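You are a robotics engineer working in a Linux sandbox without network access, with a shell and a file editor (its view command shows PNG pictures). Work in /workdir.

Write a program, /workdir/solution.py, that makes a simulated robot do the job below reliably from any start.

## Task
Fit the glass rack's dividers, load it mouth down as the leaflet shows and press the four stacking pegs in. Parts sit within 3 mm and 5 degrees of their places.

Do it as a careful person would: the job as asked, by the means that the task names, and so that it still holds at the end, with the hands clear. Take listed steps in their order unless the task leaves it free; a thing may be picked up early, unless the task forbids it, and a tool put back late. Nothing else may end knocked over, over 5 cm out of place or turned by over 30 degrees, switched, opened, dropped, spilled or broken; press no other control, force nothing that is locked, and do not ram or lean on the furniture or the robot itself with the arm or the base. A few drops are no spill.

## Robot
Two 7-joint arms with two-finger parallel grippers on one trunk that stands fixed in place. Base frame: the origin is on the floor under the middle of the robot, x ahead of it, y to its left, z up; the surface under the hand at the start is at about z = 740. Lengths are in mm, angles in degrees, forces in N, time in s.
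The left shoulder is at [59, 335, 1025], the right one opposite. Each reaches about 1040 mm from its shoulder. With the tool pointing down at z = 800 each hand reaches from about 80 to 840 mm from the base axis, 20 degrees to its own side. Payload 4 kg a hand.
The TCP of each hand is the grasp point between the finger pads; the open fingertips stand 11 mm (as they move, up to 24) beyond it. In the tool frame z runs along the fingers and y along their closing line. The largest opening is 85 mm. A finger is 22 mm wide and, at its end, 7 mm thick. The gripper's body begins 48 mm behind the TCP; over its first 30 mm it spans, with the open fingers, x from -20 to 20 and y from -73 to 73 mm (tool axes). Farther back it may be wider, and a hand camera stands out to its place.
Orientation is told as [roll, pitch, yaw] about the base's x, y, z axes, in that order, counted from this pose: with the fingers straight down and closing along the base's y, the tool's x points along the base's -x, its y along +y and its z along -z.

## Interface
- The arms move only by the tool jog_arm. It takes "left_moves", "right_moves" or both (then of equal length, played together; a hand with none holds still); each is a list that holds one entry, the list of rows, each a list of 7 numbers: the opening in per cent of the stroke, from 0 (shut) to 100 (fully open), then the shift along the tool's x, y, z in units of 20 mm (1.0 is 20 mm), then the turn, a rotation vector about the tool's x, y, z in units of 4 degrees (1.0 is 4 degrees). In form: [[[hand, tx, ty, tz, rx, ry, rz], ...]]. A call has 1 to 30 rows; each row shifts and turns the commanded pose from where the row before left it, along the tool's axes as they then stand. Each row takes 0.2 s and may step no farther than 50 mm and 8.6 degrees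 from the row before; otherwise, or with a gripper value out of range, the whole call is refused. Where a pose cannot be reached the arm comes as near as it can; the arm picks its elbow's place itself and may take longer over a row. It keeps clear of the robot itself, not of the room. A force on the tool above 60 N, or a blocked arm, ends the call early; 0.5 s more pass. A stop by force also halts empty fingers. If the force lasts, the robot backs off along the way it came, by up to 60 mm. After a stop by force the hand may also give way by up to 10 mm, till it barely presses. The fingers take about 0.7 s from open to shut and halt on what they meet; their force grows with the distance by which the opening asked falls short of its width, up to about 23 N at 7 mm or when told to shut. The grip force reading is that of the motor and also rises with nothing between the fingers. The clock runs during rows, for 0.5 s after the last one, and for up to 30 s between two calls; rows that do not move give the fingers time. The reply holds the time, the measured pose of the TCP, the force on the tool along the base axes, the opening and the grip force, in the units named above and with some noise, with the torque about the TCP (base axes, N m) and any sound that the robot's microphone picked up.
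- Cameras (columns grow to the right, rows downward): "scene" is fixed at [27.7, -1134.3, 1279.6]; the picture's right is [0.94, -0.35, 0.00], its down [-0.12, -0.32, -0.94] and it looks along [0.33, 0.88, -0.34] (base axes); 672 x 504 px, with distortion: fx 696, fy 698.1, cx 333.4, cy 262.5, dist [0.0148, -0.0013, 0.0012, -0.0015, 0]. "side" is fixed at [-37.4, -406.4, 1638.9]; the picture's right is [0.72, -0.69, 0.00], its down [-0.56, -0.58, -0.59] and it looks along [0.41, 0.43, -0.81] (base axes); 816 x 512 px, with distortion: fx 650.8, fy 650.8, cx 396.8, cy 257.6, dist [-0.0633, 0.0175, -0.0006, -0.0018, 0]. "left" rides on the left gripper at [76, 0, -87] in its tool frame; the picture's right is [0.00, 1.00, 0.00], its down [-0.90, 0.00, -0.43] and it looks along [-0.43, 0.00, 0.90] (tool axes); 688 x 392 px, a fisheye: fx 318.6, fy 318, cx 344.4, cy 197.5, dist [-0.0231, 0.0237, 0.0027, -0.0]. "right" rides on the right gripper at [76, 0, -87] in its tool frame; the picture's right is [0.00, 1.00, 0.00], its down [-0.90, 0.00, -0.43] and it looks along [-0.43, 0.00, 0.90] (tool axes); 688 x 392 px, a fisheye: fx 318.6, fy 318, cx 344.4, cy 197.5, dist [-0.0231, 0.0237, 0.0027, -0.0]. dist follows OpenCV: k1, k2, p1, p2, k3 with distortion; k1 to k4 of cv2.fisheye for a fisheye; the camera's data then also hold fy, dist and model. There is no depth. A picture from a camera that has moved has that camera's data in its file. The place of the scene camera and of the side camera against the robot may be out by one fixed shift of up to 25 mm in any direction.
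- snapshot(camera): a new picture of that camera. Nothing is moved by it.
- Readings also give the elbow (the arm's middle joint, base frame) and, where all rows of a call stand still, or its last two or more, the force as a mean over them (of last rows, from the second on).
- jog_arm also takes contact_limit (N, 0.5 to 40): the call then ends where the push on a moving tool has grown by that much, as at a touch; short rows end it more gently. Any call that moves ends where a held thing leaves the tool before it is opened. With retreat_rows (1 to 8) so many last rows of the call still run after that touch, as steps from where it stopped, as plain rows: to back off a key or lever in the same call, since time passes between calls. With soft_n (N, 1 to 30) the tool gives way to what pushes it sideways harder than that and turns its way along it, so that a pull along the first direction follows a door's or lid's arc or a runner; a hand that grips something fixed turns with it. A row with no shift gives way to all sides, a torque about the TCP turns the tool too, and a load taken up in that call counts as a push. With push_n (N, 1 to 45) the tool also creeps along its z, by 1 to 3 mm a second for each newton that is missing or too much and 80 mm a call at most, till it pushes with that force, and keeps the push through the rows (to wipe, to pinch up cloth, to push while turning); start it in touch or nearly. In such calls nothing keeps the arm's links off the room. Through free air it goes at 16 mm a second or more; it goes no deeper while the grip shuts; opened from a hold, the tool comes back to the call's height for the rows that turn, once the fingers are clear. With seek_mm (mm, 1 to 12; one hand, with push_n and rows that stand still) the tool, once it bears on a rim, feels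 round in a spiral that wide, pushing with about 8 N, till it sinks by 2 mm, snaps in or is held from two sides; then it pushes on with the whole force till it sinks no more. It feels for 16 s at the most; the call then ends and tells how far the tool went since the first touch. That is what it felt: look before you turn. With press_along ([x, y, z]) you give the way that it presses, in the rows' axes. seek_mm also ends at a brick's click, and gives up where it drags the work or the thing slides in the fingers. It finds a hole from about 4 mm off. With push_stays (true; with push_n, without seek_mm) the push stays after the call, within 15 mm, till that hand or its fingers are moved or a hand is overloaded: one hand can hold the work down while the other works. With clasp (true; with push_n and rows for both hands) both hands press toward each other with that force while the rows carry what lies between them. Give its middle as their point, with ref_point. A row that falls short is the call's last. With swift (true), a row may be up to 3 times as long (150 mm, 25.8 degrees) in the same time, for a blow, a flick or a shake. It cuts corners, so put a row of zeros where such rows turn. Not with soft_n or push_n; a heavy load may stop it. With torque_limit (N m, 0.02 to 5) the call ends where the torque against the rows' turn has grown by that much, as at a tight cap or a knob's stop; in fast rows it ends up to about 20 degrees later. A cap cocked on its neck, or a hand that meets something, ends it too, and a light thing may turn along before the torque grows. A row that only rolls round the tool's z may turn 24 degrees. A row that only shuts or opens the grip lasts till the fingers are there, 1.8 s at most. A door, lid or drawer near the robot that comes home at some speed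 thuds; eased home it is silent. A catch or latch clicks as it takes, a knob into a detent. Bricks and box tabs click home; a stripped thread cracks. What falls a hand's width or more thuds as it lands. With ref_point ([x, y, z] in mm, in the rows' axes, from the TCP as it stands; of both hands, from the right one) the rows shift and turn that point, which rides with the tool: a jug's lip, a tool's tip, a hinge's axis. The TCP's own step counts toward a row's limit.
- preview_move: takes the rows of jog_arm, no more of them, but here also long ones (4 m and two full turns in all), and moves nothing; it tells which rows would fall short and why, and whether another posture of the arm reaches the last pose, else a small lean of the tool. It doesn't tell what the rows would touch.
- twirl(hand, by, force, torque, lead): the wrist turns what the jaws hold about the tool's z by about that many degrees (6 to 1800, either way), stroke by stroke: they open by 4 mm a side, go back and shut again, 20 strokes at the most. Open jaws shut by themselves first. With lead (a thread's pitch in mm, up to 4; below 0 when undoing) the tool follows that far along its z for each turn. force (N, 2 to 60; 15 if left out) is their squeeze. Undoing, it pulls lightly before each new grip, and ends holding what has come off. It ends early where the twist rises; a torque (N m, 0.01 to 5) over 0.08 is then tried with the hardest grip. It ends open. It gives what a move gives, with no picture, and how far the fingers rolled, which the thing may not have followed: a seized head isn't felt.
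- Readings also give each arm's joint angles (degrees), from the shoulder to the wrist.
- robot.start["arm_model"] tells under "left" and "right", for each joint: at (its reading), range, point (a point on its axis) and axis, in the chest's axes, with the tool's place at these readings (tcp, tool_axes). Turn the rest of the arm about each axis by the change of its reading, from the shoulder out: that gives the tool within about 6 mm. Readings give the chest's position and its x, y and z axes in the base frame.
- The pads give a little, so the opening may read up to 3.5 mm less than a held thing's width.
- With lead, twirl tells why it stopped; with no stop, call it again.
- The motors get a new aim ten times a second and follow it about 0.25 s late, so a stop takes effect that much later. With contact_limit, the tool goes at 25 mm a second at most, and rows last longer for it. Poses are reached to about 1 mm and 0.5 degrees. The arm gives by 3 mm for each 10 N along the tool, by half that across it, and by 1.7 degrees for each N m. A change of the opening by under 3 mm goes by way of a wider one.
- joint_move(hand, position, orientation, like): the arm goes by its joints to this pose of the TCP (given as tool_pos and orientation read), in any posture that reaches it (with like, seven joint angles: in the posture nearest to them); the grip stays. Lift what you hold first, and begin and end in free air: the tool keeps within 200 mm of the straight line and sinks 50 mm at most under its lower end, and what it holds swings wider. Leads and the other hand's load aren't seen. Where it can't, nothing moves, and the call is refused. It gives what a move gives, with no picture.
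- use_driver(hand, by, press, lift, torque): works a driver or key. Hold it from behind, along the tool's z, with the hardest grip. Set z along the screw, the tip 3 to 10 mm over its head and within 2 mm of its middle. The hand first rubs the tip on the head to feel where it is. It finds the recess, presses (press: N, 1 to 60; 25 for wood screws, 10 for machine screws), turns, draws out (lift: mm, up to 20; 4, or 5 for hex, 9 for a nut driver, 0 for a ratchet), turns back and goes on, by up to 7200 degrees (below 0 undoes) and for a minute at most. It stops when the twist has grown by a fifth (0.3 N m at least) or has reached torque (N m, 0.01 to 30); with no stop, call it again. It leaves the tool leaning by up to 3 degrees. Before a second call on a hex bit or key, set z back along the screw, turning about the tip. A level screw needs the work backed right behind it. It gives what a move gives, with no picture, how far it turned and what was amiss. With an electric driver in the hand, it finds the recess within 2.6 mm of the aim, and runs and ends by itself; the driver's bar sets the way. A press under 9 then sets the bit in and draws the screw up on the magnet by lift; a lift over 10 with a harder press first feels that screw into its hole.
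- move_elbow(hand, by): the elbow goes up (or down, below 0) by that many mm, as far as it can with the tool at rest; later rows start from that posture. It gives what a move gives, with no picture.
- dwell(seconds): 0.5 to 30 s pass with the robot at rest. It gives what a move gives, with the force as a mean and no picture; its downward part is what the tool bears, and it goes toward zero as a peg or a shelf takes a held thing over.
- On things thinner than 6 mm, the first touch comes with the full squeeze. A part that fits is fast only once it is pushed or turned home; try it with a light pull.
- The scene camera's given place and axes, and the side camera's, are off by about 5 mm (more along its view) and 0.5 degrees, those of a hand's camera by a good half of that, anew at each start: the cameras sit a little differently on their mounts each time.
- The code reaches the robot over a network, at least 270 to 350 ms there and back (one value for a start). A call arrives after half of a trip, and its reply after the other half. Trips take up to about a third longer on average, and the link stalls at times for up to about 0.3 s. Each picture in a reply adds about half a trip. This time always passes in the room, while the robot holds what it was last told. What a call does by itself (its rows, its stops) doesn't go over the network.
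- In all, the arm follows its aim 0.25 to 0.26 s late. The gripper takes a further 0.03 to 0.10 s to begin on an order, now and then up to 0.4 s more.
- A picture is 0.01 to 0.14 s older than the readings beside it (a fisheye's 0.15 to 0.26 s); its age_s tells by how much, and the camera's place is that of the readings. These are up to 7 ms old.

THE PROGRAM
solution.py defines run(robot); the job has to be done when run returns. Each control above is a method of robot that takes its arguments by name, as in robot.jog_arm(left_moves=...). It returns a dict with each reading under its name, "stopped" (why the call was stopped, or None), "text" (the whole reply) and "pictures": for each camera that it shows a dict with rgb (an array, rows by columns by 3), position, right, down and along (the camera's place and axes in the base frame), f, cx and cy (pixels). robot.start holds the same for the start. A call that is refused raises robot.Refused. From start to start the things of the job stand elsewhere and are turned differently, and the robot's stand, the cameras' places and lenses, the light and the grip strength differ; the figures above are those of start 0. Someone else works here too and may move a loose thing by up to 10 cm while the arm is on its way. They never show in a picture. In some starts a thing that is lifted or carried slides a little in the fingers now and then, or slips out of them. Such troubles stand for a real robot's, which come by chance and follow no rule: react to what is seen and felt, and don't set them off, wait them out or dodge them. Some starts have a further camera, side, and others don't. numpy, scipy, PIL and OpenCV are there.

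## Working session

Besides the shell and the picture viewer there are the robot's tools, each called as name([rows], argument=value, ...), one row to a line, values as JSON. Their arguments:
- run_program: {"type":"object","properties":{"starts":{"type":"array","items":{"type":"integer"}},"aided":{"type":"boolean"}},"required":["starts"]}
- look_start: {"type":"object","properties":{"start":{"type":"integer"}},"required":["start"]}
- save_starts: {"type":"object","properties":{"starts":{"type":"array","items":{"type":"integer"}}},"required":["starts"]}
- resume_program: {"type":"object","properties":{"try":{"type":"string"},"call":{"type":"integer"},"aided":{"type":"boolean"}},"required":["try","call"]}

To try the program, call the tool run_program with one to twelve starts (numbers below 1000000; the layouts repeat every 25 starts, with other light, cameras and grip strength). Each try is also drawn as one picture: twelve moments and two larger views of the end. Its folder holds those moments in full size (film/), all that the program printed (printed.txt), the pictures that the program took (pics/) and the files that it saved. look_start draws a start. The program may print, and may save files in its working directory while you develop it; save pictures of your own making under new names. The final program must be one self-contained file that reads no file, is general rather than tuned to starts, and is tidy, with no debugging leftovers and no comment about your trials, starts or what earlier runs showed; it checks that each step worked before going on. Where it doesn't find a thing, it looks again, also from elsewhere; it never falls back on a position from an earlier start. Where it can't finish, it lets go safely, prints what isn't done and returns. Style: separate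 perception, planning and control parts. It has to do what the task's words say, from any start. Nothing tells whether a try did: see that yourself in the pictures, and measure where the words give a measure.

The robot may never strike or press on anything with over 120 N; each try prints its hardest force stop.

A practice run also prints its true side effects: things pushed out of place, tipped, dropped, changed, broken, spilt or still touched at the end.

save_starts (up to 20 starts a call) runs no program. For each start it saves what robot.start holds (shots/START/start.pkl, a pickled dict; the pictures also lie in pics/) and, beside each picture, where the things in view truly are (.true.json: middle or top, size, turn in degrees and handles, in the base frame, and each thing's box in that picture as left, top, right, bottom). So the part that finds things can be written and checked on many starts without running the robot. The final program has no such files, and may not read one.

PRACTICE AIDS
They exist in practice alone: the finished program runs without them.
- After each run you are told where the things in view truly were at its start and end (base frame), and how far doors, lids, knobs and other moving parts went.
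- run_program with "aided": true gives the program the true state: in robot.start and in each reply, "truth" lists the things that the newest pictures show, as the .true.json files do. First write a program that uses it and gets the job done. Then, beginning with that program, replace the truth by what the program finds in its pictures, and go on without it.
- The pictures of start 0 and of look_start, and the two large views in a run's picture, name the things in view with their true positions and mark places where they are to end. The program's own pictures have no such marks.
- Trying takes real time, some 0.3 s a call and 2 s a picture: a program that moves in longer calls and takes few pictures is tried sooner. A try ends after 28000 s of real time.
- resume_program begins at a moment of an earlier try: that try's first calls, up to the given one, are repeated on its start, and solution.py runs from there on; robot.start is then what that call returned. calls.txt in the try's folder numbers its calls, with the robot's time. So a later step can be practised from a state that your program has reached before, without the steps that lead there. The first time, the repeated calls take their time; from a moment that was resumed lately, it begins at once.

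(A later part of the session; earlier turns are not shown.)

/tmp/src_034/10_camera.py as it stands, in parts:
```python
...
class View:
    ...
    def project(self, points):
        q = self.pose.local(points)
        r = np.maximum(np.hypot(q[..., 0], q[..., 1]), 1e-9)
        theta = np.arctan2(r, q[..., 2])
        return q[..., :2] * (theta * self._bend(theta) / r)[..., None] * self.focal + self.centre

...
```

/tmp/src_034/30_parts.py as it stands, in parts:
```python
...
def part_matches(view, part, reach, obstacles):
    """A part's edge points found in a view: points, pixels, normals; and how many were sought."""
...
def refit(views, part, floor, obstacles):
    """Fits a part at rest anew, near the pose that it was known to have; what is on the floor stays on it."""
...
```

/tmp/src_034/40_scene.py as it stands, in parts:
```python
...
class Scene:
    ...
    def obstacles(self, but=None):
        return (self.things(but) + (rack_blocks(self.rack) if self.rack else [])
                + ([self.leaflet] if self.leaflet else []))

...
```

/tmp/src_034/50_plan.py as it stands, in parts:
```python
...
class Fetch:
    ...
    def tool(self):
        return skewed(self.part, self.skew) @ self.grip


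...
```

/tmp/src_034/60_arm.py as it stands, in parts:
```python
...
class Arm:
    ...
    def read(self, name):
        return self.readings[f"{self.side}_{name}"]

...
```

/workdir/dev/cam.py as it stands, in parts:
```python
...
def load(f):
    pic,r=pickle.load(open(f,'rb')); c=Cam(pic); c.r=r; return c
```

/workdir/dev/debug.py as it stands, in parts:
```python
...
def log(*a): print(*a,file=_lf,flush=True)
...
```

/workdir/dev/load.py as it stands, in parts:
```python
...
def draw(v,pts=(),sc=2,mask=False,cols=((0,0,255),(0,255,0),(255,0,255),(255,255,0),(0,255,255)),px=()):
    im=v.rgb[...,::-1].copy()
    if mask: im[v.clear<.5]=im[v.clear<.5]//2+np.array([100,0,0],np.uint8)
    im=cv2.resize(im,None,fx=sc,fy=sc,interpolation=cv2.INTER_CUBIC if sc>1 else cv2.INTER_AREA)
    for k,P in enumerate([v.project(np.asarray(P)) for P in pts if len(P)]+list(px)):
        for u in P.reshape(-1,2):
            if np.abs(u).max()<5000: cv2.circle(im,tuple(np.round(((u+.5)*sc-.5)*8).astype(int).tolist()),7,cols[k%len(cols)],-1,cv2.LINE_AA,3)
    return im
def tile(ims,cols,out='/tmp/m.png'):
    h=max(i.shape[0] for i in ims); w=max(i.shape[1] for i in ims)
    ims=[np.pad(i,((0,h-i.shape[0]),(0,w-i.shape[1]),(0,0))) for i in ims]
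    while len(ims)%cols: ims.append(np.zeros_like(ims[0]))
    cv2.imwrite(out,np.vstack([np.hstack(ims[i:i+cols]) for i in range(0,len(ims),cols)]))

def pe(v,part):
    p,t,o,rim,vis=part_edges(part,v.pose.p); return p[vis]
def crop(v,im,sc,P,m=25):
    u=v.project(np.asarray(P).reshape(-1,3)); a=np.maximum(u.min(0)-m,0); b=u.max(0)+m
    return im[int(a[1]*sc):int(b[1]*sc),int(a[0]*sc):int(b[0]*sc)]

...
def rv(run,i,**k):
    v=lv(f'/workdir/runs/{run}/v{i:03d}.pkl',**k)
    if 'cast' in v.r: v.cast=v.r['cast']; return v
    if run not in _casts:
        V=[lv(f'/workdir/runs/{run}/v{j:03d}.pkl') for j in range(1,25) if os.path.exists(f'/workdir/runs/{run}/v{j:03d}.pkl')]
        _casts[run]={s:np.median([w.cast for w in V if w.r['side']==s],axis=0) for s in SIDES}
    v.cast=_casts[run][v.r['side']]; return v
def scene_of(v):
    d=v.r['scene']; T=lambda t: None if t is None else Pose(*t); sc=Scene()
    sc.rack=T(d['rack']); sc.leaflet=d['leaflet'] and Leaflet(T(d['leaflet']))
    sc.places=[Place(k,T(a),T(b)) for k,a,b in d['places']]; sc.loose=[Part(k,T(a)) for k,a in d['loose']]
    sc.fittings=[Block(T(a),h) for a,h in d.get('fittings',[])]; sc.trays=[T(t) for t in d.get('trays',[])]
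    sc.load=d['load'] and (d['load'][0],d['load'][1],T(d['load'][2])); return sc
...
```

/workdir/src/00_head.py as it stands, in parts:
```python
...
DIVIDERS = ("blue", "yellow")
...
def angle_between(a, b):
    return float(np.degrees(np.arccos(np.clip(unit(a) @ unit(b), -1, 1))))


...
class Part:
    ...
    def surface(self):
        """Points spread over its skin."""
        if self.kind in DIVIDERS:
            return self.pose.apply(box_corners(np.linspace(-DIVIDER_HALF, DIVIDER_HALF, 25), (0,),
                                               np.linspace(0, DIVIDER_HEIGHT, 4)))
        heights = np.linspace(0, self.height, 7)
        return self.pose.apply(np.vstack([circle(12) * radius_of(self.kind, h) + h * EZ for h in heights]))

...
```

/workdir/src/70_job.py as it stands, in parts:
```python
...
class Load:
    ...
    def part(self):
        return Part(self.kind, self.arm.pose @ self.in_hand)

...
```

View /tmp/m.png

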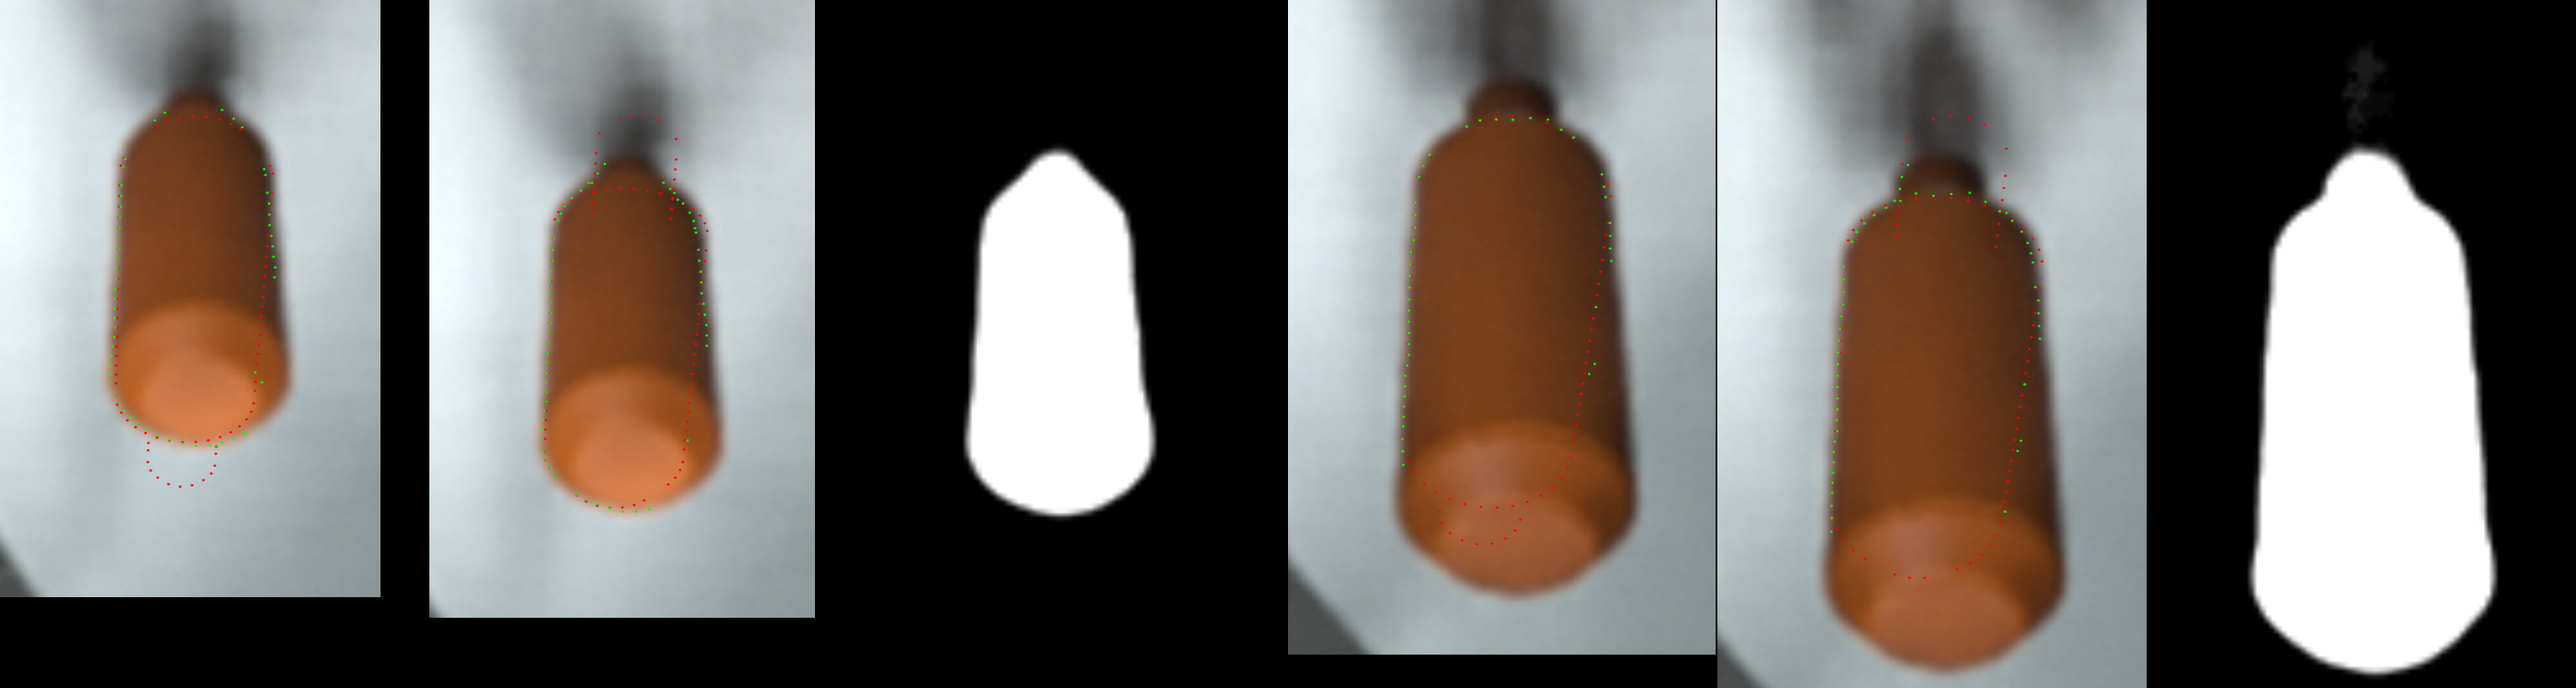

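```bash
cd /workdir && sed -n 41p runs/036_start302/log.txt | tr '|' '\n' | grep peg; cat > /tmp/a11.py <<'E'
exec(open('/workdir/dev/load.py').read())
import re
def rivals(S,V,part):
    return [o for find in (find_standing, find_lying) for o in find(V, part.kind, part.middle, 30.0, S.floor, S.obstacles(but=part))]
for f in sorted(glob.glob('/workdir/runs/03[356]*_start*/log.txt')+glob.glob('/workdir/runs/02[56]*_start*/log.txt')):
    run=f.split('/')[-2]; L=open(f).read().split('\n')
    for n,l in enumerate(L):
        m=re.match(r'(?:RELAY )?PLAN \w+ (\w+) at \[(.*?)\] tilt (\d+)',l)
        if not m or m[1] in DIVIDERS or (m[1]!='peg' and int(m[3])<20): continue
        v=next((re.match(r'\s+look v(\d+)',x) for x in L[n+1:n+9] if 'look v' in x),None)
        if not v: continue
        V=[rv(run,int(v[1]))]; S=scene_of(V[0]); c=np.array(m[2].split(),float)
        p=min(S.loose,key=lambda p:np.linalg.norm(p.middle-c)); s=S.refit(V,p)
        if s.fit<0.75:
            t=time.time(); p.pose=s.pose; R=rivals(S,V,p)
            print(run,v[1],p.kind,'tilt %.0f fit %.2f'%(p.tilt,s.fit),'rivals',' '.join('t%.0f d%.0f a%.0f f%.2f;'%(o.tilt,np.linalg.norm(o.middle-p.middle),angle_between(o.axis,p.axis),o.fit) for o in sorted(R,key=lambda o:-o.fit)[:2]),'%.1fs'%(time.time()-t),flush=True)
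E
python3 /tmp/a11.py
```

```text
 peg [323.1 308.9 767.6] t0 f0.97 
 peg [436.4 465.2 754. ] t87 f0.92 
 peg [489.9 531.2 767.4] t0 f0.80 
 peg [338.7   5.3 749.3] t90 f0.74 
025_start200 109 peg tilt 0 fit 0.64 rivals t0 d0 a0 f0.64; t90 d28 a90 f0.18; 0.1s
025_start202 097 peg tilt 92 fit 0.00 rivals t90 d12 a8 f0.32; 0.1s
025_start202 109 peg tilt 89 fit 0.63 rivals t88 d0 a1 f0.63; t0 d26 a89 f0.53; 0.1s
025_start203 110 peg tilt 0 fit 0.72 rivals t0 d0 a0 f0.76; t90 d28 a90 f0.34; 0.1s
025_start204 101 peg tilt 92 fit 0.48 rivals t86 d2 a7 f0.58; t0 d27 a92 f0.21; 0.1s
025_start204 107 peg tilt 0 fit 0.51 rivals t0 d0 a0 f0.51; t90 d20 a90 f0.36; 0.1s
025_start206 109 peg tilt 0 fit 0.71 rivals t0 d0 a0 f0.72; t90 d19 a90 f0.19; 0.1s
026_start214 115 peg tilt 0 fit 0.66 rivals t0 d0 a0 f0.66; t90 d28 a90 f0.19; 0.1s
026_start215 103 peg tilt 0 fit 0.71 rivals t0 d0 a0 f0.76; t89 d21 a89 f0.39; 0.1s
026_start216 121 peg tilt 0 fit 0.71 rivals t0 d0 a0 f0.71; t90 d19 a90 f0.18; 0.1s
026_start239 121 peg tilt 0 fit 0.72 rivals t0 d0 a0 f0.74; t90 d18 a90 f0.22; 0.1s
026_start240 115 peg tilt 0 fit 0.67 rivals t0 d0 a0 f0.66; t90 d19 a90 f0.18; 0.1s
033_start118 097 peg tilt 95 fit 0.57 rivals t88 d2 a7 f0.64; t0 d26 a95 f0.51; 0.1s
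033_start118 115 peg tilt 0 fit 0.70 rivals t0 d0 a0 f0.70; t90 d18 a90 f0.22; 0.1s
033_start143 109 peg tilt 95 fit 0.50 rivals t89 d2 a6 f0.60; t0 d25 a95 f0.46; 0.1s
033_start143 127 peg tilt 0 fit 0.55 rivals t0 d0 a0 f0.55; t90 d20 a90 f0.23; 0.1s
033_start18 108 peg tilt 96 fit 0.39 rivals t88 d3 a8 f0.60; t0 d25 a96 f0.45; 0.1s
033_start18 109 peg tilt 86 fit 0.39 rivals t0 d25 a86 f0.67; t88 d1 a3 f0.58; 0.1s
033_start18 128 peg tilt 0 fit 0.18 rivals t88 d27 a88 f0.71; 0.1s
033_start18 129 peg tilt 86 fit 0.59 rivals t87 d1 a1 f0.60; t0 d18 a86 f0.28; 0.1s
033_start68 106 peg tilt 95 fit 0.56 rivals t88 d2 a7 f0.61; t0 d26 a95 f0.47; 0.1s
033_start68 124 peg tilt 0 fit 0.63 rivals t0 d0 a0 f0.64; t90 d20 a90 f0.23; 0.1s
033_start69 107 peg tilt 97 fit 0.38 rivals t88 d3 a9 f0.43; t0 d25 a97 f0.41; 0.1s
033_start69 108 peg tilt 1 fit 0.59 rivals t0 d0 a1 f0.61; t90 d21 a90 f0.39; 0.1s
033_start69 144 peg tilt 88 fit 0.54 rivals t0 d26 a88 f0.67; t88 d1 a1 f0.57; 0.1s
033_start73 097 peg tilt 90 fit 0.67 rivals t87 d1 a3 f0.89; t0 d27 a90 f0.17; 0.1s
033_start73 103 peg tilt 90 fit 0.59 rivals t87 d2 a3 f0.67; t91 d20 a176 f0.23; 0.1s
033_start73 115 peg tilt 0 fit 0.59 rivals t0 d0 a0 f0.57; t90 d20 a90 f0.20; 0.1s
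033_start74 131 peg tilt 0 fit 0.64 rivals t0 d0 a0 f0.64; t90 d19 a90 f0.19; 0.1s
033_start93 103 peg tilt 95 fit 0.51 rivals t89 d2 a7 f0.55; t0 d25 a95 f0.46; 0.1s
035_start193 100 peg tilt 95 fit 0.58 rivals t88 d2 a6 f0.68; t0 d26 a95 f0.50; 0.1s
035_start218 102 peg tilt 95 fit 0.51 rivals t89 d2 a7 f0.59; t0 d26 a95 f0.47; 0.1s
035_start243 112 peg tilt 93 fit 0.60 rivals t88 d2 a5 f0.68; t0 d26 a93 f0.58; 0.1s
035_start243 130 peg tilt 0 fit 0.71 rivals t0 d0 a0 f0.72; t90 d20 a90 f0.22; 0.1s
035_start268 102 peg tilt 93 fit 0.73 rivals t88 d2 a4 f0.91; t0 d26 a93 f0.53; 0.1s
035_start43 109 peg tilt 94 fit 0.59 rivals t88 d2 a6 f0.68; t0 d26 a94 f0.54; 0.1s
035_start94 103 peg tilt 97 fit 0.49 rivals t88 d3 a10 f0.50; t0 d25 a97 f0.39; 0.1s
035_start95 087 green tilt 95 fit 0.00 rivals  0.0s
035_start97 100 peg tilt 89 fit 0.55 rivals t88 d1 a2 f0.56; t0 d26 a89 f0.36; 0.1s
035_start97 118 peg tilt 0 fit 0.17 rivals t94 d30 a94 f0.91; t0 d36 a0 f0.29; 0.1s
035_start97 119 peg tilt 95 fit 0.48 rivals t89 d2 a6 f0.53; t0 d18 a95 f0.38; 0.1s
035_start98 097 peg tilt 90 fit 0.67 rivals t90 d1 a0 f0.65; t90 d17 a179 f0.29; 0.1s
035_start98 124 peg tilt 0 fit 0.72 rivals t0 d0 a0 f0.72; t90 d22 a90 f0.18; 0.1s
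036_start168 100 peg tilt 95 fit 0.56 rivals t88 d2 a7 f0.60; t0 d26 a95 f0.42; 0.1s
036_start302 103 peg tilt 91 fit 0.46 rivals t0 d31 a91 f0.57; t89 d11 a171 f0.48; 0.1s
036_start304 097 peg tilt 92 fit 0.68 rivals t87 d2 a6 f0.88; t0 d19 a92 f0.15; 0.1s
036_start304 098 peg tilt 92 fit 0.56 rivals t89 d2 a4 f0.66; 0.1s
036_start306 109 peg tilt 0 fit 0.71 rivals t0 d0 a0 f0.71; t91 d19 a91 f0.21; 0.1s
```

```bash
cd /workdir && cat > /tmp/a12.py <<'E'
exec(open('/workdir/dev/load.py').read())
ims=[]
for run,v in (('033_start118',97),('035_start94',103),('033_start73',103),('035_start97',119),('036_start302',103)):
    V=[rv(run,v)]; S=scene_of(V[0]); w=V[0]
    p=min([p for p in S.loose if p.kind=='peg'],key=lambda p:np.linalg.norm(p.middle-w.tool.p))
    R=[S.refit(V,p)]+[max(find(V,'peg',p.middle,30.,S.floor,S.obstacles(but=p)),key=lambda o:o.fit) for find in (find_lying,find_standing)]
    for f in R:
        pts,pix,nor,n=part_matches(w,f,2,[])
        e=np.sum((w.project(pts)-pix)*nor,axis=1); print(run,'%.2f'%f.fit,round(f.tilt),f.middle,len(pts),n,np.percentile(e,[10,50,90]))
        ims.append(crop(w,draw(w,[pe(w,f)],sc=4,px=[pix]),4,R[0].surface(),18))
tile(ims,8)
E
python3 /tmp/a12.py
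```

```text
033_start118 0.57 95 [710.45 461.54 750.82] 80 90 [0.15 0.74 1.78]
033_start118 0.64 88 [710.55 461.2  748.6 ] 84 88 [0.26 0.64 1.41]
033_start118 0.50 0 [709.12 480.99 767.48] 47 76 [-0.93  0.18  0.89]
035_start94 0.49 97 [288.65 418.92 751.32] 80 90 [0.34 0.98 2.04]
035_start94 0.51 88 [288.97 418.64 748.54] 85 88 [0.43 0.93 1.39]
035_start94 0.41 0 [288.81 438.1  767.49] 38 76 [-0.8   0.17  1.03]
033_start73 0.59 90 [749.85 151.15 749.97] 80 90 [0.06 0.61 1.59]
033_start73 0.67 87 [748.62 150.6  748.6 ] 86 88 [0.11 0.72 1.24]
033_start73 0.14 0 [776.69 158.36 767.5 ] 17 76 [-0.61  0.24  1.64]
035_start97 0.48 95 [496.64 506.16 750.88] 49 90 [-0.06  0.26  0.95]
035_start97 0.52 89 [496.38 505.97 748.77] 58 88 [0.02 0.38 1.89]
035_start97 0.39 0 [500.46 510.33 767.5 ] 30 76 [-0.62  0.    0.69]
036_start302 0.46 91 [338.94   6.69 749.63] 57 84 [-1.46 -0.22  0.69]
036_start302 0.47 89 [343.95  16.57 749.6 ] 58 94 [-1.29 -0.08  0.83]
036_start302 0.57 0 [349.1   29.9  767.26] 68 80 [-0.13  0.45  2.16]
```

View /tmp/m.png

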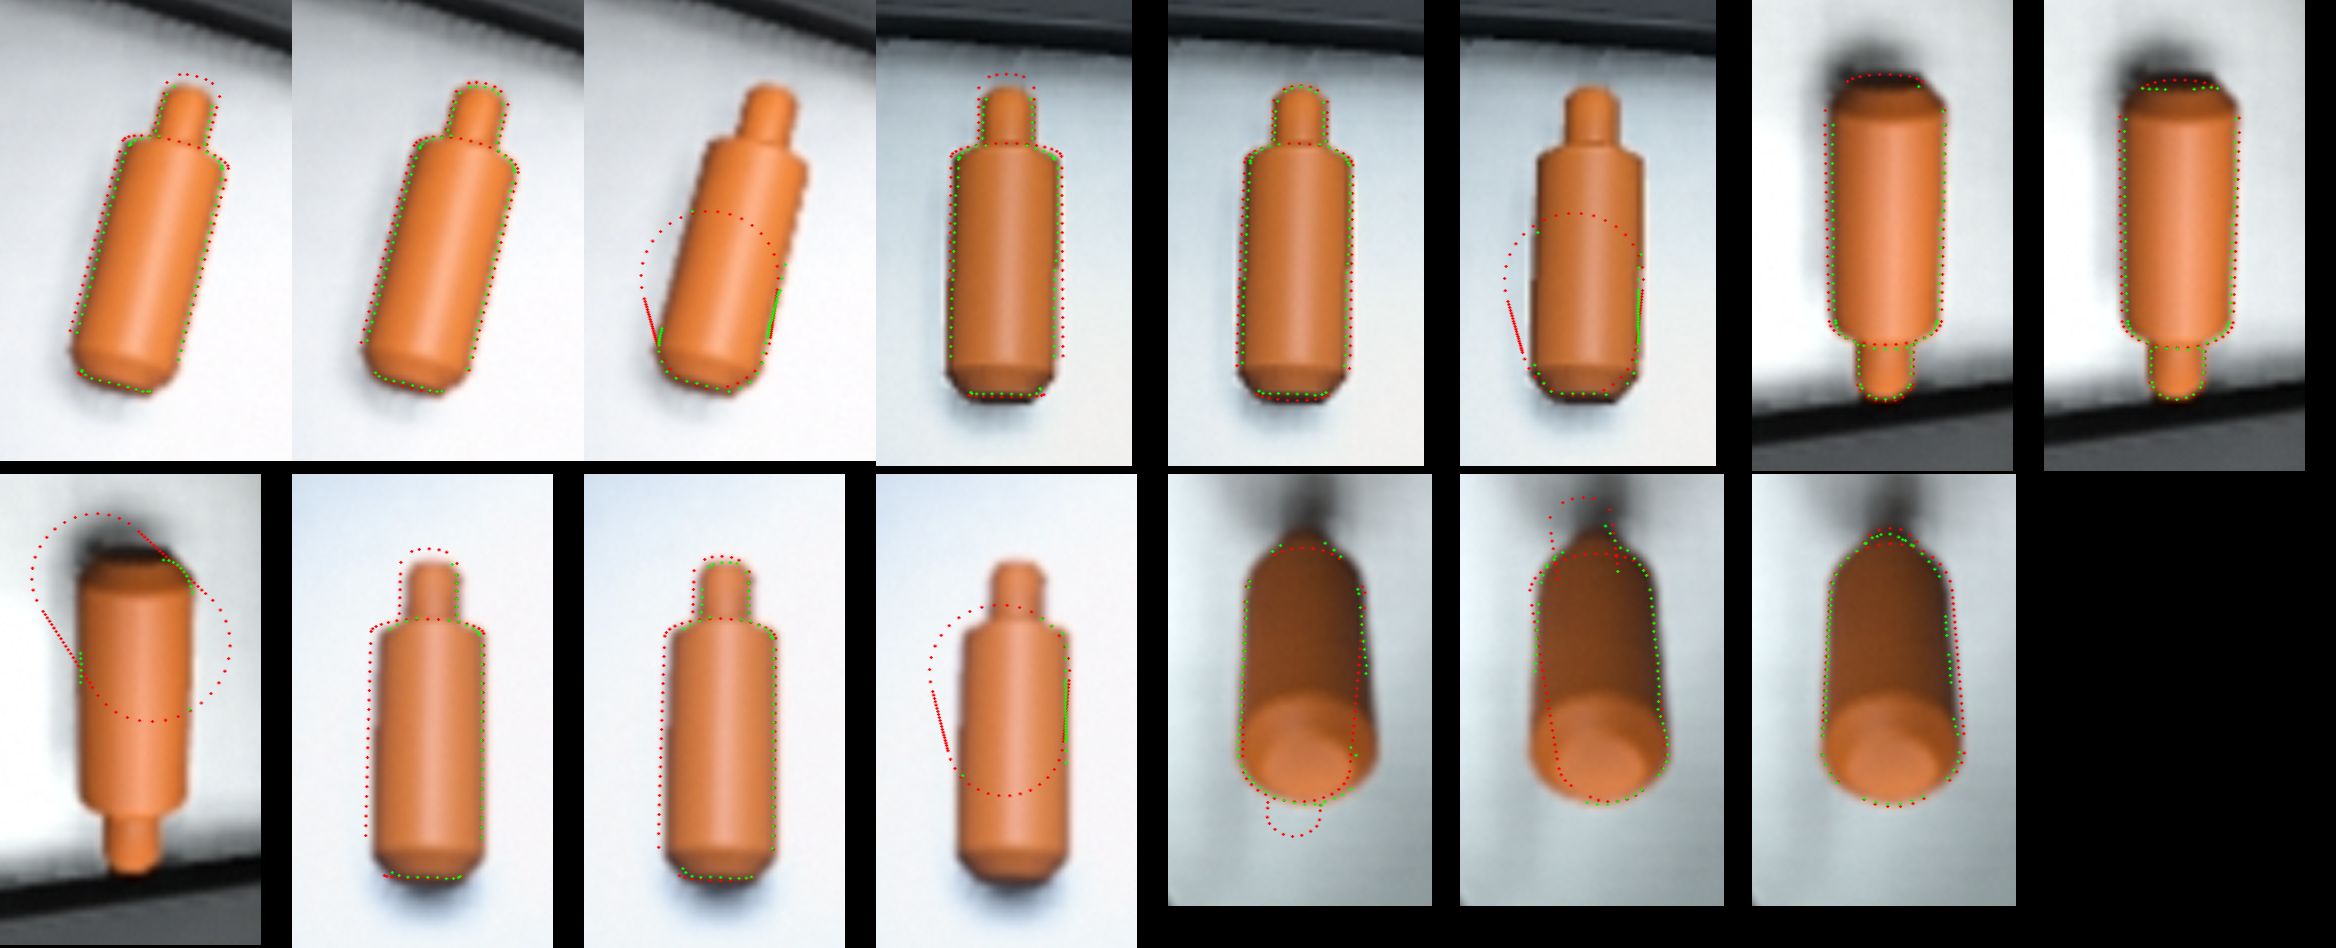

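```bash
cd /workdir; ls; ls src dev; wc -l src/*; cat dev/build.sh
```

```text
dev
pics
runs
shots
solution.py
src
start0
dev:
build.sh
cal007.pkl
cam.py
debug.py
drift.py
drops.py
e1.py
e2.py
e3.py
e4.py
e5.py
e6.py
e7.py
ev.sh
hem.py
lay.py
lean.py
lib0.py
load.py
mont.py
plot.py
resume.py
rk.py
sub.py
unused.py

src:
00_head.py
10_camera.py
20_rack.py
30_parts.py
35_leaflet.py
40_scene.py
50_plan.py
60_arm.py
70_job.py
   338 src/00_head.py
   159 src/10_camera.py
   193 src/20_rack.py
   375 src/30_parts.py
    68 src/35_leaflet.py
   174 src/40_scene.py
   502 src/50_plan.py
   195 src/60_arm.py
   632 src/70_job.py
  2636 total
#!/bin/bash
# build.sh            -> clean solution ; build.sh debug [extra.py] -> with logging
cd /workdir
if [ "$1" = debug ]; then cat src/*.py dev/debug.py $2 > solution.py; else cat src/*.py > solution.py; fi
python3 -c "import ast;ast.parse(open('/workdir/solution.py').read())"
```

```bash
cd /workdir; cat src/00_head.py src/10_camera.py
```

```text
"""Fit a glass rack's dividers, load its glasses mouth down and press its stacking pegs in.

Lengths are in mm and angles in degrees, in the robot's base frame unless a name says otherwise.
The file has four parts: what is known of the parts and the hand, perception, planning, control.
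"""
import itertools
from contextlib import suppress
from dataclasses import dataclass
from functools import cached_property, lru_cache

import cv2
import numpy as np
from scipy.optimize import least_squares
from scipy.spatial.distance import cdist
from scipy.spatial.transform import Rotation

# ======================================================================================
# The parts, the hand and small geometric helpers
# ======================================================================================

TABLE = 740.0
TRAY = 4.0
TRAY_RIM = 13.0
TRAY_HALF = (165.0, 135.0)
TRAY_SLOTS = (-40.0, 15.0, 70.0, 125.0)
CLIP_TOP = 25.0

# The rack's own frame: the origin is under its middle, x points away from the red tag, z up.
RACK_INNER = 97.7
RACK_OUTER = 104.2
RACK_FLOOR = 6.0
RACK_WALL = 60.1
RACK_TOP = 60.3
RACK_HALF = 118.2
POST = 108.0
POST_HOLE = 5.1
GUIDE = 33.0
CELL = 66.0
TAG_HALF = 40.0

DIVIDER_HALF = 96.5
DIVIDER_THICK = 3.2
DIVIDER_HEIGHT = 54.0
DIVIDER_CHAMFER = 2.8
DIVIDER_HOLES = np.arange(-4, 5) * 21.3
DIVIDER_HOLE_ROW = {"blue": 15.5, "yellow": 38.5}

# Outlines of the round parts as (height over the lower end, radius); glasses stand mouth down.
OUTLINE = {
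    "clear": ((0.0, 26.1), (84.0, 21.0), (88.0, 19.0)),
    "green": ((0.0, 26.6), (78.2, 20.5), (82.3, 18.7)),
    "brass": ((0.0, 24.0), (72.5, 21.8), (76.0, 20.6)),
    "peg": ((0.0, 3.6), (1.5, 4.8), (14.0, 4.8), (14.0, 9.5), (50.5, 9.5), (55.0, 6.3)),
}
PIN = 14.0

# The leaflet's page: x to the reader's right from its middle, y up its slope from the table.
PAGE_HALF = 210.0
PAGE_FOOT, PAGE_TOP = 8.0, 307.0
PAGE_SLOPE = 60.0
PAGE_PLAN = (100.2, 51.0)
PAGE_CELL = 19.3

GLASSES = ("clear", "green", "brass")
DIVIDERS = ("blue", "yellow")
COUNT = {"blue": 2, "yellow": 2, "clear": 3, "green": 3, "brass": 3, "peg": 4}
NAMES = {"blue": "blue divider", "yellow": "yellow divider", "clear": "tasting glass",
         "green": "green beaker", "brass": "brass measure", "peg": "stacking peg"}
HUES = {"peg": (10, 28), "brass": (36, 60), "yellow": (36, 60), "green": (125, 155), "blue": (210, 232), "clear": None}

EX, EY, EZ = np.eye(3)
TOOL_DOWN = np.diag([-1.0, 1.0, -1.0])
CAMERA_ON_TOOL = np.array([76.0, 0.0, -87.0])
STROKE = 85.0


def unit(v):
    v = np.asarray(v, float)
    return v / np.maximum(np.linalg.norm(v, axis=-1, keepdims=True), 1e-12)


def turn(axis, degrees):
    return Rotation.from_rotvec(unit(axis) * degrees, degrees=True).as_matrix()


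def from_rotvec(degrees):
    return Rotation.from_rotvec(degrees, degrees=True).as_matrix()


def to_rotvec(matrix):
    return Rotation.from_matrix(matrix).as_rotvec(degrees=True)


def wrap(degrees, period=360.0):
    return (degrees + period / 2) % period - period / 2


def heading(v):
    return float(np.degrees(np.arctan2(v[1], v[0])))


def angle_between(a, b):
    return float(np.degrees(np.arccos(np.clip(unit(a) @ unit(b), -1, 1))))


def tool_axes(yaw, lean=0.0):
    """The tool pointing down, turned by yaw; with lean its fingers tip away from its camera."""
    return turn(EZ, yaw) @ turn(EY, -lean) @ TOOL_DOWN


def axes_around(z):
    """Right-handed axes whose third one is z; where z leans, the second one is level."""
    z = unit(z)
    y = unit(np.cross(z, EZ if abs(z[2]) < 0.99 else EX))
    return np.column_stack([np.cross(y, z), y, z])


@dataclass
class Pose:
    p: np.ndarray
    R: np.ndarray

    def __matmul__(self, other):
        return Pose(self.p + self.R @ other.p, self.R @ other.R)

    def inverse(self):
        return Pose(-self.R.T @ self.p, self.R.T)

    def apply(self, points):
        return np.asarray(points, float) @ self.R.T + self.p

    def local(self, points):
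        return (np.asarray(points, float) - self.p) @ self.R

    def shifted(self, by):
        return Pose(self.p + np.asarray(by, float), self.R)

    def near(self, other, mm, degrees):
        return np.linalg.norm(self.p - other.p) <= mm and np.linalg.norm(to_rotvec(self.R.T @ other.R)) <= degrees

    @property
    def yaw(self):
        return heading(self.R[:, 0])


def level_pose(x, y, z, yaw):
    return Pose(np.array([x, y, z], float), turn(EZ, yaw))


@dataclass(eq=False)
class Part:
    """A divider, glass or peg. Its frame: the origin at its lower end, z up as it is to sit, x along a divider."""
    kind: str
    pose: Pose
    fit: float = 0.0

    @property
    def axis(self):
        return self.pose.R[:, 2]

    @property
    def lengthwise(self):
        return self.pose.R[:, 0] if self.kind in DIVIDERS else self.axis

    @property
    def height(self):
        return height_of(self.kind)

    @property
    def middle(self):
        return self.pose.apply([0, 0, self.height / 2])

    @property
    def tilt(self):
        return angle_between(self.axis, EZ)

    @property
    def block(self):
        return Block.spanning(self.pose, (-DIVIDER_HALF, DIVIDER_HALF), (-DIVIDER_THICK / 2, DIVIDER_THICK / 2),
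                              (0, DIVIDER_HEIGHT))

    def upended(self):
        return Part(self.kind, self.pose @ Pose(self.height * EZ, turn(EX, 180)), self.fit)

    def surface(self):
        """Points spread over its skin."""
        if self.kind in DIVIDERS:
            return self.pose.apply(box_corners(np.linspace(-DIVIDER_HALF, DIVIDER_HALF, 25), (0,),
                                               np.linspace(0, DIVIDER_HEIGHT, 4)))
        heights = np.linspace(0, self.height, 7)
        return self.pose.apply(np.vstack([circle(12) * radius_of(self.kind, h) + h * EZ for h in heights]))

    def distance(self, points):
        if self.kind in DIVIDERS:
            return self.block.distance(points)
        q = self.pose.local(points)
        beside = np.hypot(q[..., 0], q[..., 1]) - radius_of(self.kind, q[..., 2])
        beyond = np.abs(q[..., 2] - self.height / 2) - self.height / 2
        return np.hypot(np.maximum(beside, 0), np.maximum(beyond, 0)) + np.minimum(np.maximum(beside, beyond), 0)


@dataclass(eq=False)
class Block:
    pose: Pose
    half: np.ndarray

    @staticmethod
    def spanning(frame, *spans):
        return Block(Pose(frame.apply(np.mean(spans, axis=1)), frame.R), np.ptp(spans, axis=1) / 2)

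    def distance(self, points):
        q = np.abs(self.pose.local(points)) - self.half
        return np.linalg.norm(np.maximum(q, 0), axis=-1) + np.minimum(q.max(axis=-1), 0)


@dataclass(eq=False)
class Leaflet:
    """The leaflet on its stand. Its frame: the origin under the middle of its foot, x away from the reader."""
    pose: Pose

    @property
    def page(self):
        slope = turn(EY, -PAGE_SLOPE) @ EX
        return self.pose @ Pose(np.zeros(3), np.column_stack([-EY, slope, np.cross(-EY, slope)]))

    def distance(self, points):
        q, top = self.pose.local(points), PAGE_TOP * turn(EY, -PAGE_SLOPE) @ EX
        return np.maximum.reduce([self.page.local(points)[..., 2], np.abs(q[..., 1]) - PAGE_HALF, -q[..., 0],
                                  q[..., 0] - top[0] - 10, q[..., 2] - top[2]]) - 3


def rack_blocks(rack):
    post = (2 * POST - RACK_HALF, RACK_HALF)
    blocks = [Block.spanning(rack, (-RACK_INNER, RACK_INNER), (-RACK_INNER, RACK_INNER), (0, RACK_FLOOR))]
    for quarter in range(4):
        frame = rack @ level_pose(0, 0, 0, 90 * quarter)
        blocks += [Block.spanning(frame, (RACK_INNER, RACK_OUTER), (-POST, POST), (0, RACK_WALL)),
                   Block.spanning(frame, post, post, (0, RACK_TOP))]
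    return blocks


def tray_blocks(tray, fitted):
    """A tray's rim; the dividers' tray is also fitted with clips for them and a row of sockets."""
    x, y = TRAY_HALF
    spans = [((side * x - 2 - 2 * side, side * x + 2 - 2 * side), (-y, y), (0, TRAY_RIM)) for side in (1, -1)]
    spans += [((-x, x), (side * y - 2 - 2 * side, side * y + 2 - 2 * side), (0, TRAY_RIM)) for side in (1, -1)]
    if fitted:
        spans += [((x - 4.5, x + 4.5), (y - 7, y + 7), (0, CLIP_TOP - 1)) for x in TRAY_SLOTS for y in (-70, 70)]
        spans += [((-117.5, -102.5), (y - 7.5, y + 7.5), (0, 19)) for y in (-90, -30, 30, 90)]
    return [Block.spanning(tray, *span) for span in spans]


def clearance(obstacles, points, radii=0.0, enough=30.0):
    """The least gap between balls at these points and the obstacles, as far as it is under enough."""
    middle = (points.min(axis=0) + points.max(axis=0)) / 2
    extent = np.max(np.linalg.norm(points - middle, axis=1) + radii)
    for obstacle in obstacles:
        if obstacle.distance(middle) - extent < enough:
            enough = min(enough, float(np.min(obstacle.distance(points) - radii)))
    return enough


def height_of(kind):
    return DIVIDER_HEIGHT if kind in DIVIDERS else OUTLINE[kind][-1][0]


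def radius_of(kind, height):
    return np.interp(height, *zip(*OUTLINE[kind]))


def grip_width(kind, in_hand):
    """How wide a part is between the fingers that hold it in this way."""
    if abs(in_hand.R[1, 2]) > 0.7:
        return height_of(kind) * abs(in_hand.R[1, 2])
    if kind in GLASSES:
        return max(45.0, 2 * radius_of(kind, in_hand.local(8 * EZ)[2] - 11))
    return DIVIDER_THICK if kind in DIVIDERS else 19.0


def circle(count):
    angles = np.arange(count) * 2 * np.pi / count
    return np.column_stack([np.cos(angles), np.sin(angles), 0 * angles])


def box_corners(xs, ys, zs):
    return np.array(list(itertools.product(xs, ys, zs)), float)


def finger_joint(opening):
    """Where a finger's inner joint stands in the tool's y and z at this opening."""
    y = opening / 2 + 7.5
    return y, -77.5 + np.sqrt(57.5 ** 2 - (y - 13.2) ** 2)


def fingertip(opening):
    """How far the fingertips stand beyond the TCP at this opening."""
    return finger_joint(opening)[1] + 44.5


def finger_parts(opening):
    """The corners of the convex pieces of both fingers and the palm, in the tool's frame."""
    y, z = finger_joint(opening)
    gap = opening / 2
    swing = np.radians(38.4 - 45.8 * opening / STROKE)
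    crank = 30.6 + 31.8 * np.cos(swing), -83.5 + 31.8 * np.sin(swing)

    def link(half, a, b, radius=6.0):
        return np.vstack([box_corners((-half, half), (c[0] - radius, c[0] + radius),
                                      (c[1] - radius, c[1] + radius)) for c in (a, b)])

    finger = [box_corners((-11, 11), (gap, gap + 7), (z + 7, z + 44.5)),
              np.vstack([box_corners((-8, 8), (gap + 7, gap + 13), (z + 37,)),
                         box_corners((-8, 8), (gap + 7, gap + 17), (z + 5,))]),
              link(13.5, (y, z), (y + 18, z - 6.5)),
              link(19.5, (13.2, -77.5), (y, z)),
              link(8.0, crank, (y + 18, z - 6.5))]
    palm = box_corners((-20, 20), (-42, 42), (-95, -68))
    return finger + [part * [1, -1, 1] for part in finger] + [palm]


def body_balls():
    """The hand behind its fingers, with its camera and wrist, as balls (x, y, z, radius) in the tool's frame."""
    wrist = [(0, 0, z, 46) for z in np.arange(-125.0, -340, -25)]
    camera = [(x, y, -102, 21) for x in (45, 66, 86) for y in (-10, 10)]
    housing = [(45, y, -195, 32) for y in (-25, 0, 25)]
    return np.array(wrist + camera + housing, float)


@lru_cache(maxsize=None)
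def hand_balls(opening):
    """The whole hand at this opening, as balls (x, y, z, radius) in the tool's frame."""
    shares = np.linspace(0, 1, 7)[:, None]
    points = np.vstack([a + shares * (b - a) for part in finger_parts(opening)
                        for a, b in itertools.combinations(part, 2)])
    points = points[np.argsort(-np.abs(points) @ (1, 1, 0), kind="stable")]
    cell = np.where(points[:, 2:] > -20, 3.0, 9.0)
    points = points[np.unique(np.hstack([np.floor(points / cell), cell]), axis=0, return_index=True)[1]]
    return np.vstack([np.column_stack([points, np.zeros(len(points))]), body_balls()])

# ======================================================================================
# Perception
# ======================================================================================

# The share of a model's edges that has to lie on the picture's.
RACK_FIT = 0.6
SURE_RACK_FIT = 0.8
FAINT_FIT = 0.3
GOOD_FIT = 0.45
DOUBTFUL_FIT = 0.55
SURE_FIT = 0.65


class View:
    """One picture of a hand's fisheye camera, with the camera's place and what hides the scene."""

    def __init__(self, picture, hand_solids, mount):
        self.rgb = np.ascontiguousarray(picture["rgb"])
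        u, _, vt = np.linalg.svd(np.array([picture[k] for k in ("right", "down", "along")], float).T)
        self.told = Pose(np.array(picture["position"], float), u @ vt)
        self.focal = np.array([picture["f"], picture.get("fy", picture["f"])], float)
        self.centre = np.array([picture["cx"], picture["cy"]], float)
        self.lens = np.array(picture["dist"], float)
        self._tints = {}
        self.set_mount(mount)
        self.grey = self.rgb.astype(np.float32).mean(axis=2)
        self.clear = self._clear_of(hand_solids)
        self.cast = self._colour_cast()

    def set_mount(self, mount):
        """mount: the camera's true shift and turn on its hand, and the shift of all that its arm reads."""
        self.pose = (self.told @ Pose(np.array(mount[:3]), from_rotvec(mount[3:6]))).shifted(mount[6:])

    def _colour_cast(self):
        """The camera's colour cast as this picture shows it; most of what it shows is grey."""
        plain = self.rgb[(self.clear > 0) & (self.rgb.min(axis=2) > 30) & (self.rgb.max(axis=2) < 245)][::7]
        plain = np.vstack([plain[np.ptp(plain, axis=1) < 0.3 * plain.max(axis=1)], np.ones(3)])
        return np.median(plain / plain.mean(axis=1, keepdims=True), axis=0)

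    @cached_property
    def colour(self):
        return (self.rgb / self.cast).astype(np.float32)

    def tint(self, kind):
        """Two images of a kind's colour: how surely each pixel has it, from 0 to 1, and how much of it."""
        if HUES[kind] not in self._tints:
            images = self._hue(*HUES[kind]) if HUES[kind] else self._veil()
            self._tints[HUES[kind]] = [image.astype(np.float32) for image in images]
        return self._tints[HUES[kind]]

    def _hue(self, low, high):
        hue = cv2.cvtColor(self.colour / 255, cv2.COLOR_RGB2HSV)[..., 0]
        chroma = np.ptp(self.colour, axis=2) / (self.colour.max(axis=2) + 25)
        sure = np.clip(1 + np.minimum(hue - low, high - hue) / 6, 0, 1) * np.clip((chroma - 0.1) / 0.2, 0, 1)
        return sure, self.colour @ np.cos(np.radians((low + high) / 2 - np.array([0, 120, 240])))

    def _veil(self):
        """Clear glass makes grey things slightly green; before vivid or glaring ones that cannot be told."""
        soft = cv2.GaussianBlur(self.colour, (0, 0), 1.5)
        green = soft @ np.array([-0.55, 1, -0.45]) / (soft.mean(axis=2) + 10)
        untold = (np.ptp(soft, axis=2) > 0.2 * soft.max(axis=2)) | (self.rgb.max(axis=2) > 250)
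        return np.where(untold, 0.35, np.clip((green - 0.006) / 0.008, 0, 1)), green

    @cached_property
    def grain(self):
        """The way that edges run at each pixel, as a doubled angle's cosine and sine, faint edges included."""
        smooth = cv2.GaussianBlur(self.colour, (0, 0), 1.0)
        gx, gy = (cv2.Sobel(smooth, cv2.CV_32F, *axis, scale=0.125) for axis in ((1, 0), (0, 1)))
        xx, yy, xy = (gx * gx).mean(axis=2), (gy * gy).mean(axis=2), (gx * gy).mean(axis=2)
        return np.dstack([xx - yy, 2 * xy]) * (self.clear / (xx + yy + 1.5))[..., None]

    def _bend(self, theta):
        t2, k = theta * theta, self.lens
        return 1 + t2 * (k[0] + t2 * (k[1] + t2 * (k[2] + t2 * k[3])))

    def project(self, points):
        q = self.pose.local(points)
        r = np.maximum(np.hypot(q[..., 0], q[..., 1]), 1e-9)
        theta = np.arctan2(r, q[..., 2])
        return q[..., :2] * (theta * self._bend(theta) / r)[..., None] * self.focal + self.centre

    def rays(self, pixels):
        m = (np.asarray(pixels, float) - self.centre) / self.focal
        bent = np.maximum(np.hypot(m[..., 0], m[..., 1]), 1e-9)
        theta = bent
        for _ in range(6):
            theta = bent / self._bend(theta)
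        q = np.concatenate([m * (np.sin(theta) / bent)[..., None], np.cos(theta)[..., None]], -1)
        return q @ self.pose.R.T

    def on_level(self, pixels, z):
        d = self.rays(pixels)
        return self.pose.p + d * ((z - self.pose.p[2]) / np.minimum(d[..., 2], -1e-3))[..., None]

    def cover(self, solids, grow=0):
        """The mask of the pixels that these convex solids, each given by points, cover."""
        mask = np.zeros(self.rgb.shape[:2], np.uint8)
        for points in solids:
            if self.pose.local(points)[:, 2].min() > 1.0:
                hull = cv2.convexHull(np.round(self.project(points) * 8).astype(np.int32))
                cv2.fillConvexPoly(mask, hull, 1, shift=3)
        return cv2.dilate(mask, np.ones((2 * grow + 1,) * 2, np.uint8)) if grow else mask

    def _clear_of(self, hand_solids):
        hidden = self.cover(hand_solids, grow=4)
        rows, cols = np.indices(hidden.shape)
        hidden[np.hypot(cols - self.centre[0], rows - self.centre[1]) > 338] = 1
        hidden[:2] = hidden[-2:] = 1
        return (1 - hidden).astype(np.float32)

    @staticmethod
    def sample(image, pixels):
        flat = np.asarray(pixels, np.float32).reshape(-1, 2)
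        count, width = len(flat), 1024
        flat = np.vstack([flat, np.zeros((width - count % width, 2), np.float32)])
        values = cv2.remap(image, flat.reshape(-1, width, 2), None, cv2.INTER_LINEAR)
        return values.reshape(-1, *image.shape[2:])[:count].reshape(np.shape(pixels)[:-1] + image.shape[2:])

    def sees(self, points, obstacles=()):
        """Which of the points are in the picture and hidden by neither a hand nor an obstacle."""
        seen = self.sample(self.clear, self.project(points)) > 0.99
        if len(obstacles) and seen.any():
            lines = points[:, None] + unit(self.pose.p - points)[:, None] * np.arange(5.0, 130, 3.5)[:, None]
            for obstacle in obstacles:
                near = seen & (obstacle.distance(lines[:, 2::5]).min(axis=1) < 11)
                seen[near] = obstacle.distance(lines[near]).min(axis=1) > 1.0
        return seen

    def normals(self, points, tangents, outward):
        """Pixels of edge points and the edges' normals in the picture, signed as outward."""
        pixels = self.project(points)
        along = unit(self.project(points + 0.5 * tangents) - pixels)
        normal = along[:, ::-1] * [1, -1]
        side = np.sum((self.project(points + 0.5 * outward) - pixels) * normal, axis=1)
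        return pixels, normal * np.where(side < 0, -1, 1)[:, None]

    def edge_offsets(self, image, pixels, normals, reach, sign, least):
        """Searches along the normals for the nearest clear step of the image.

        sign is -1 where the image must fall along the normal, 1 where rise, 0 for either.
        Gives each step's offset in pixels and whether there is one.
        """
        steps = np.arange(-reach - 1.5, reach + 1.6, 0.5)
        line = pixels[:, None] + steps[None, :, None] * normals[:, None]
        beside = normals[:, None, ::-1] * [1, -1]
        profile = sum(self.sample(image, line + k * beside) for k in (-1, 0, 1)) / 3
        slope = profile[:, 4:] - profile[:, :-4]
        sign = np.broadcast_to(sign, len(pixels))[:, None]
        slope = np.where(sign == 0, np.abs(slope), slope * sign)
        mid = slope[:, 1:-1]
        peak = (mid >= slope[:, :-2]) & (mid > slope[:, 2:]) & (mid > least)
        merit = peak * np.sqrt(np.maximum(mid, 0)) * np.exp(-0.5 * (steps[3:-3] / (0.7 * reach)) ** 2)
        best, rows = merit.argmax(axis=1), np.arange(len(pixels))
        a, b, c = (slope[rows, best + k] for k in range(3))
        offset = steps[3:-3][best] + 0.25 * (a - c) / np.minimum(a - 2 * b + c, -1e-9)
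        free = self.sample(self.clear, line[:, [0, len(steps) // 2, -1]]).min(axis=1) > 0.99
        return offset, (merit[rows, best] > 0) & free
```

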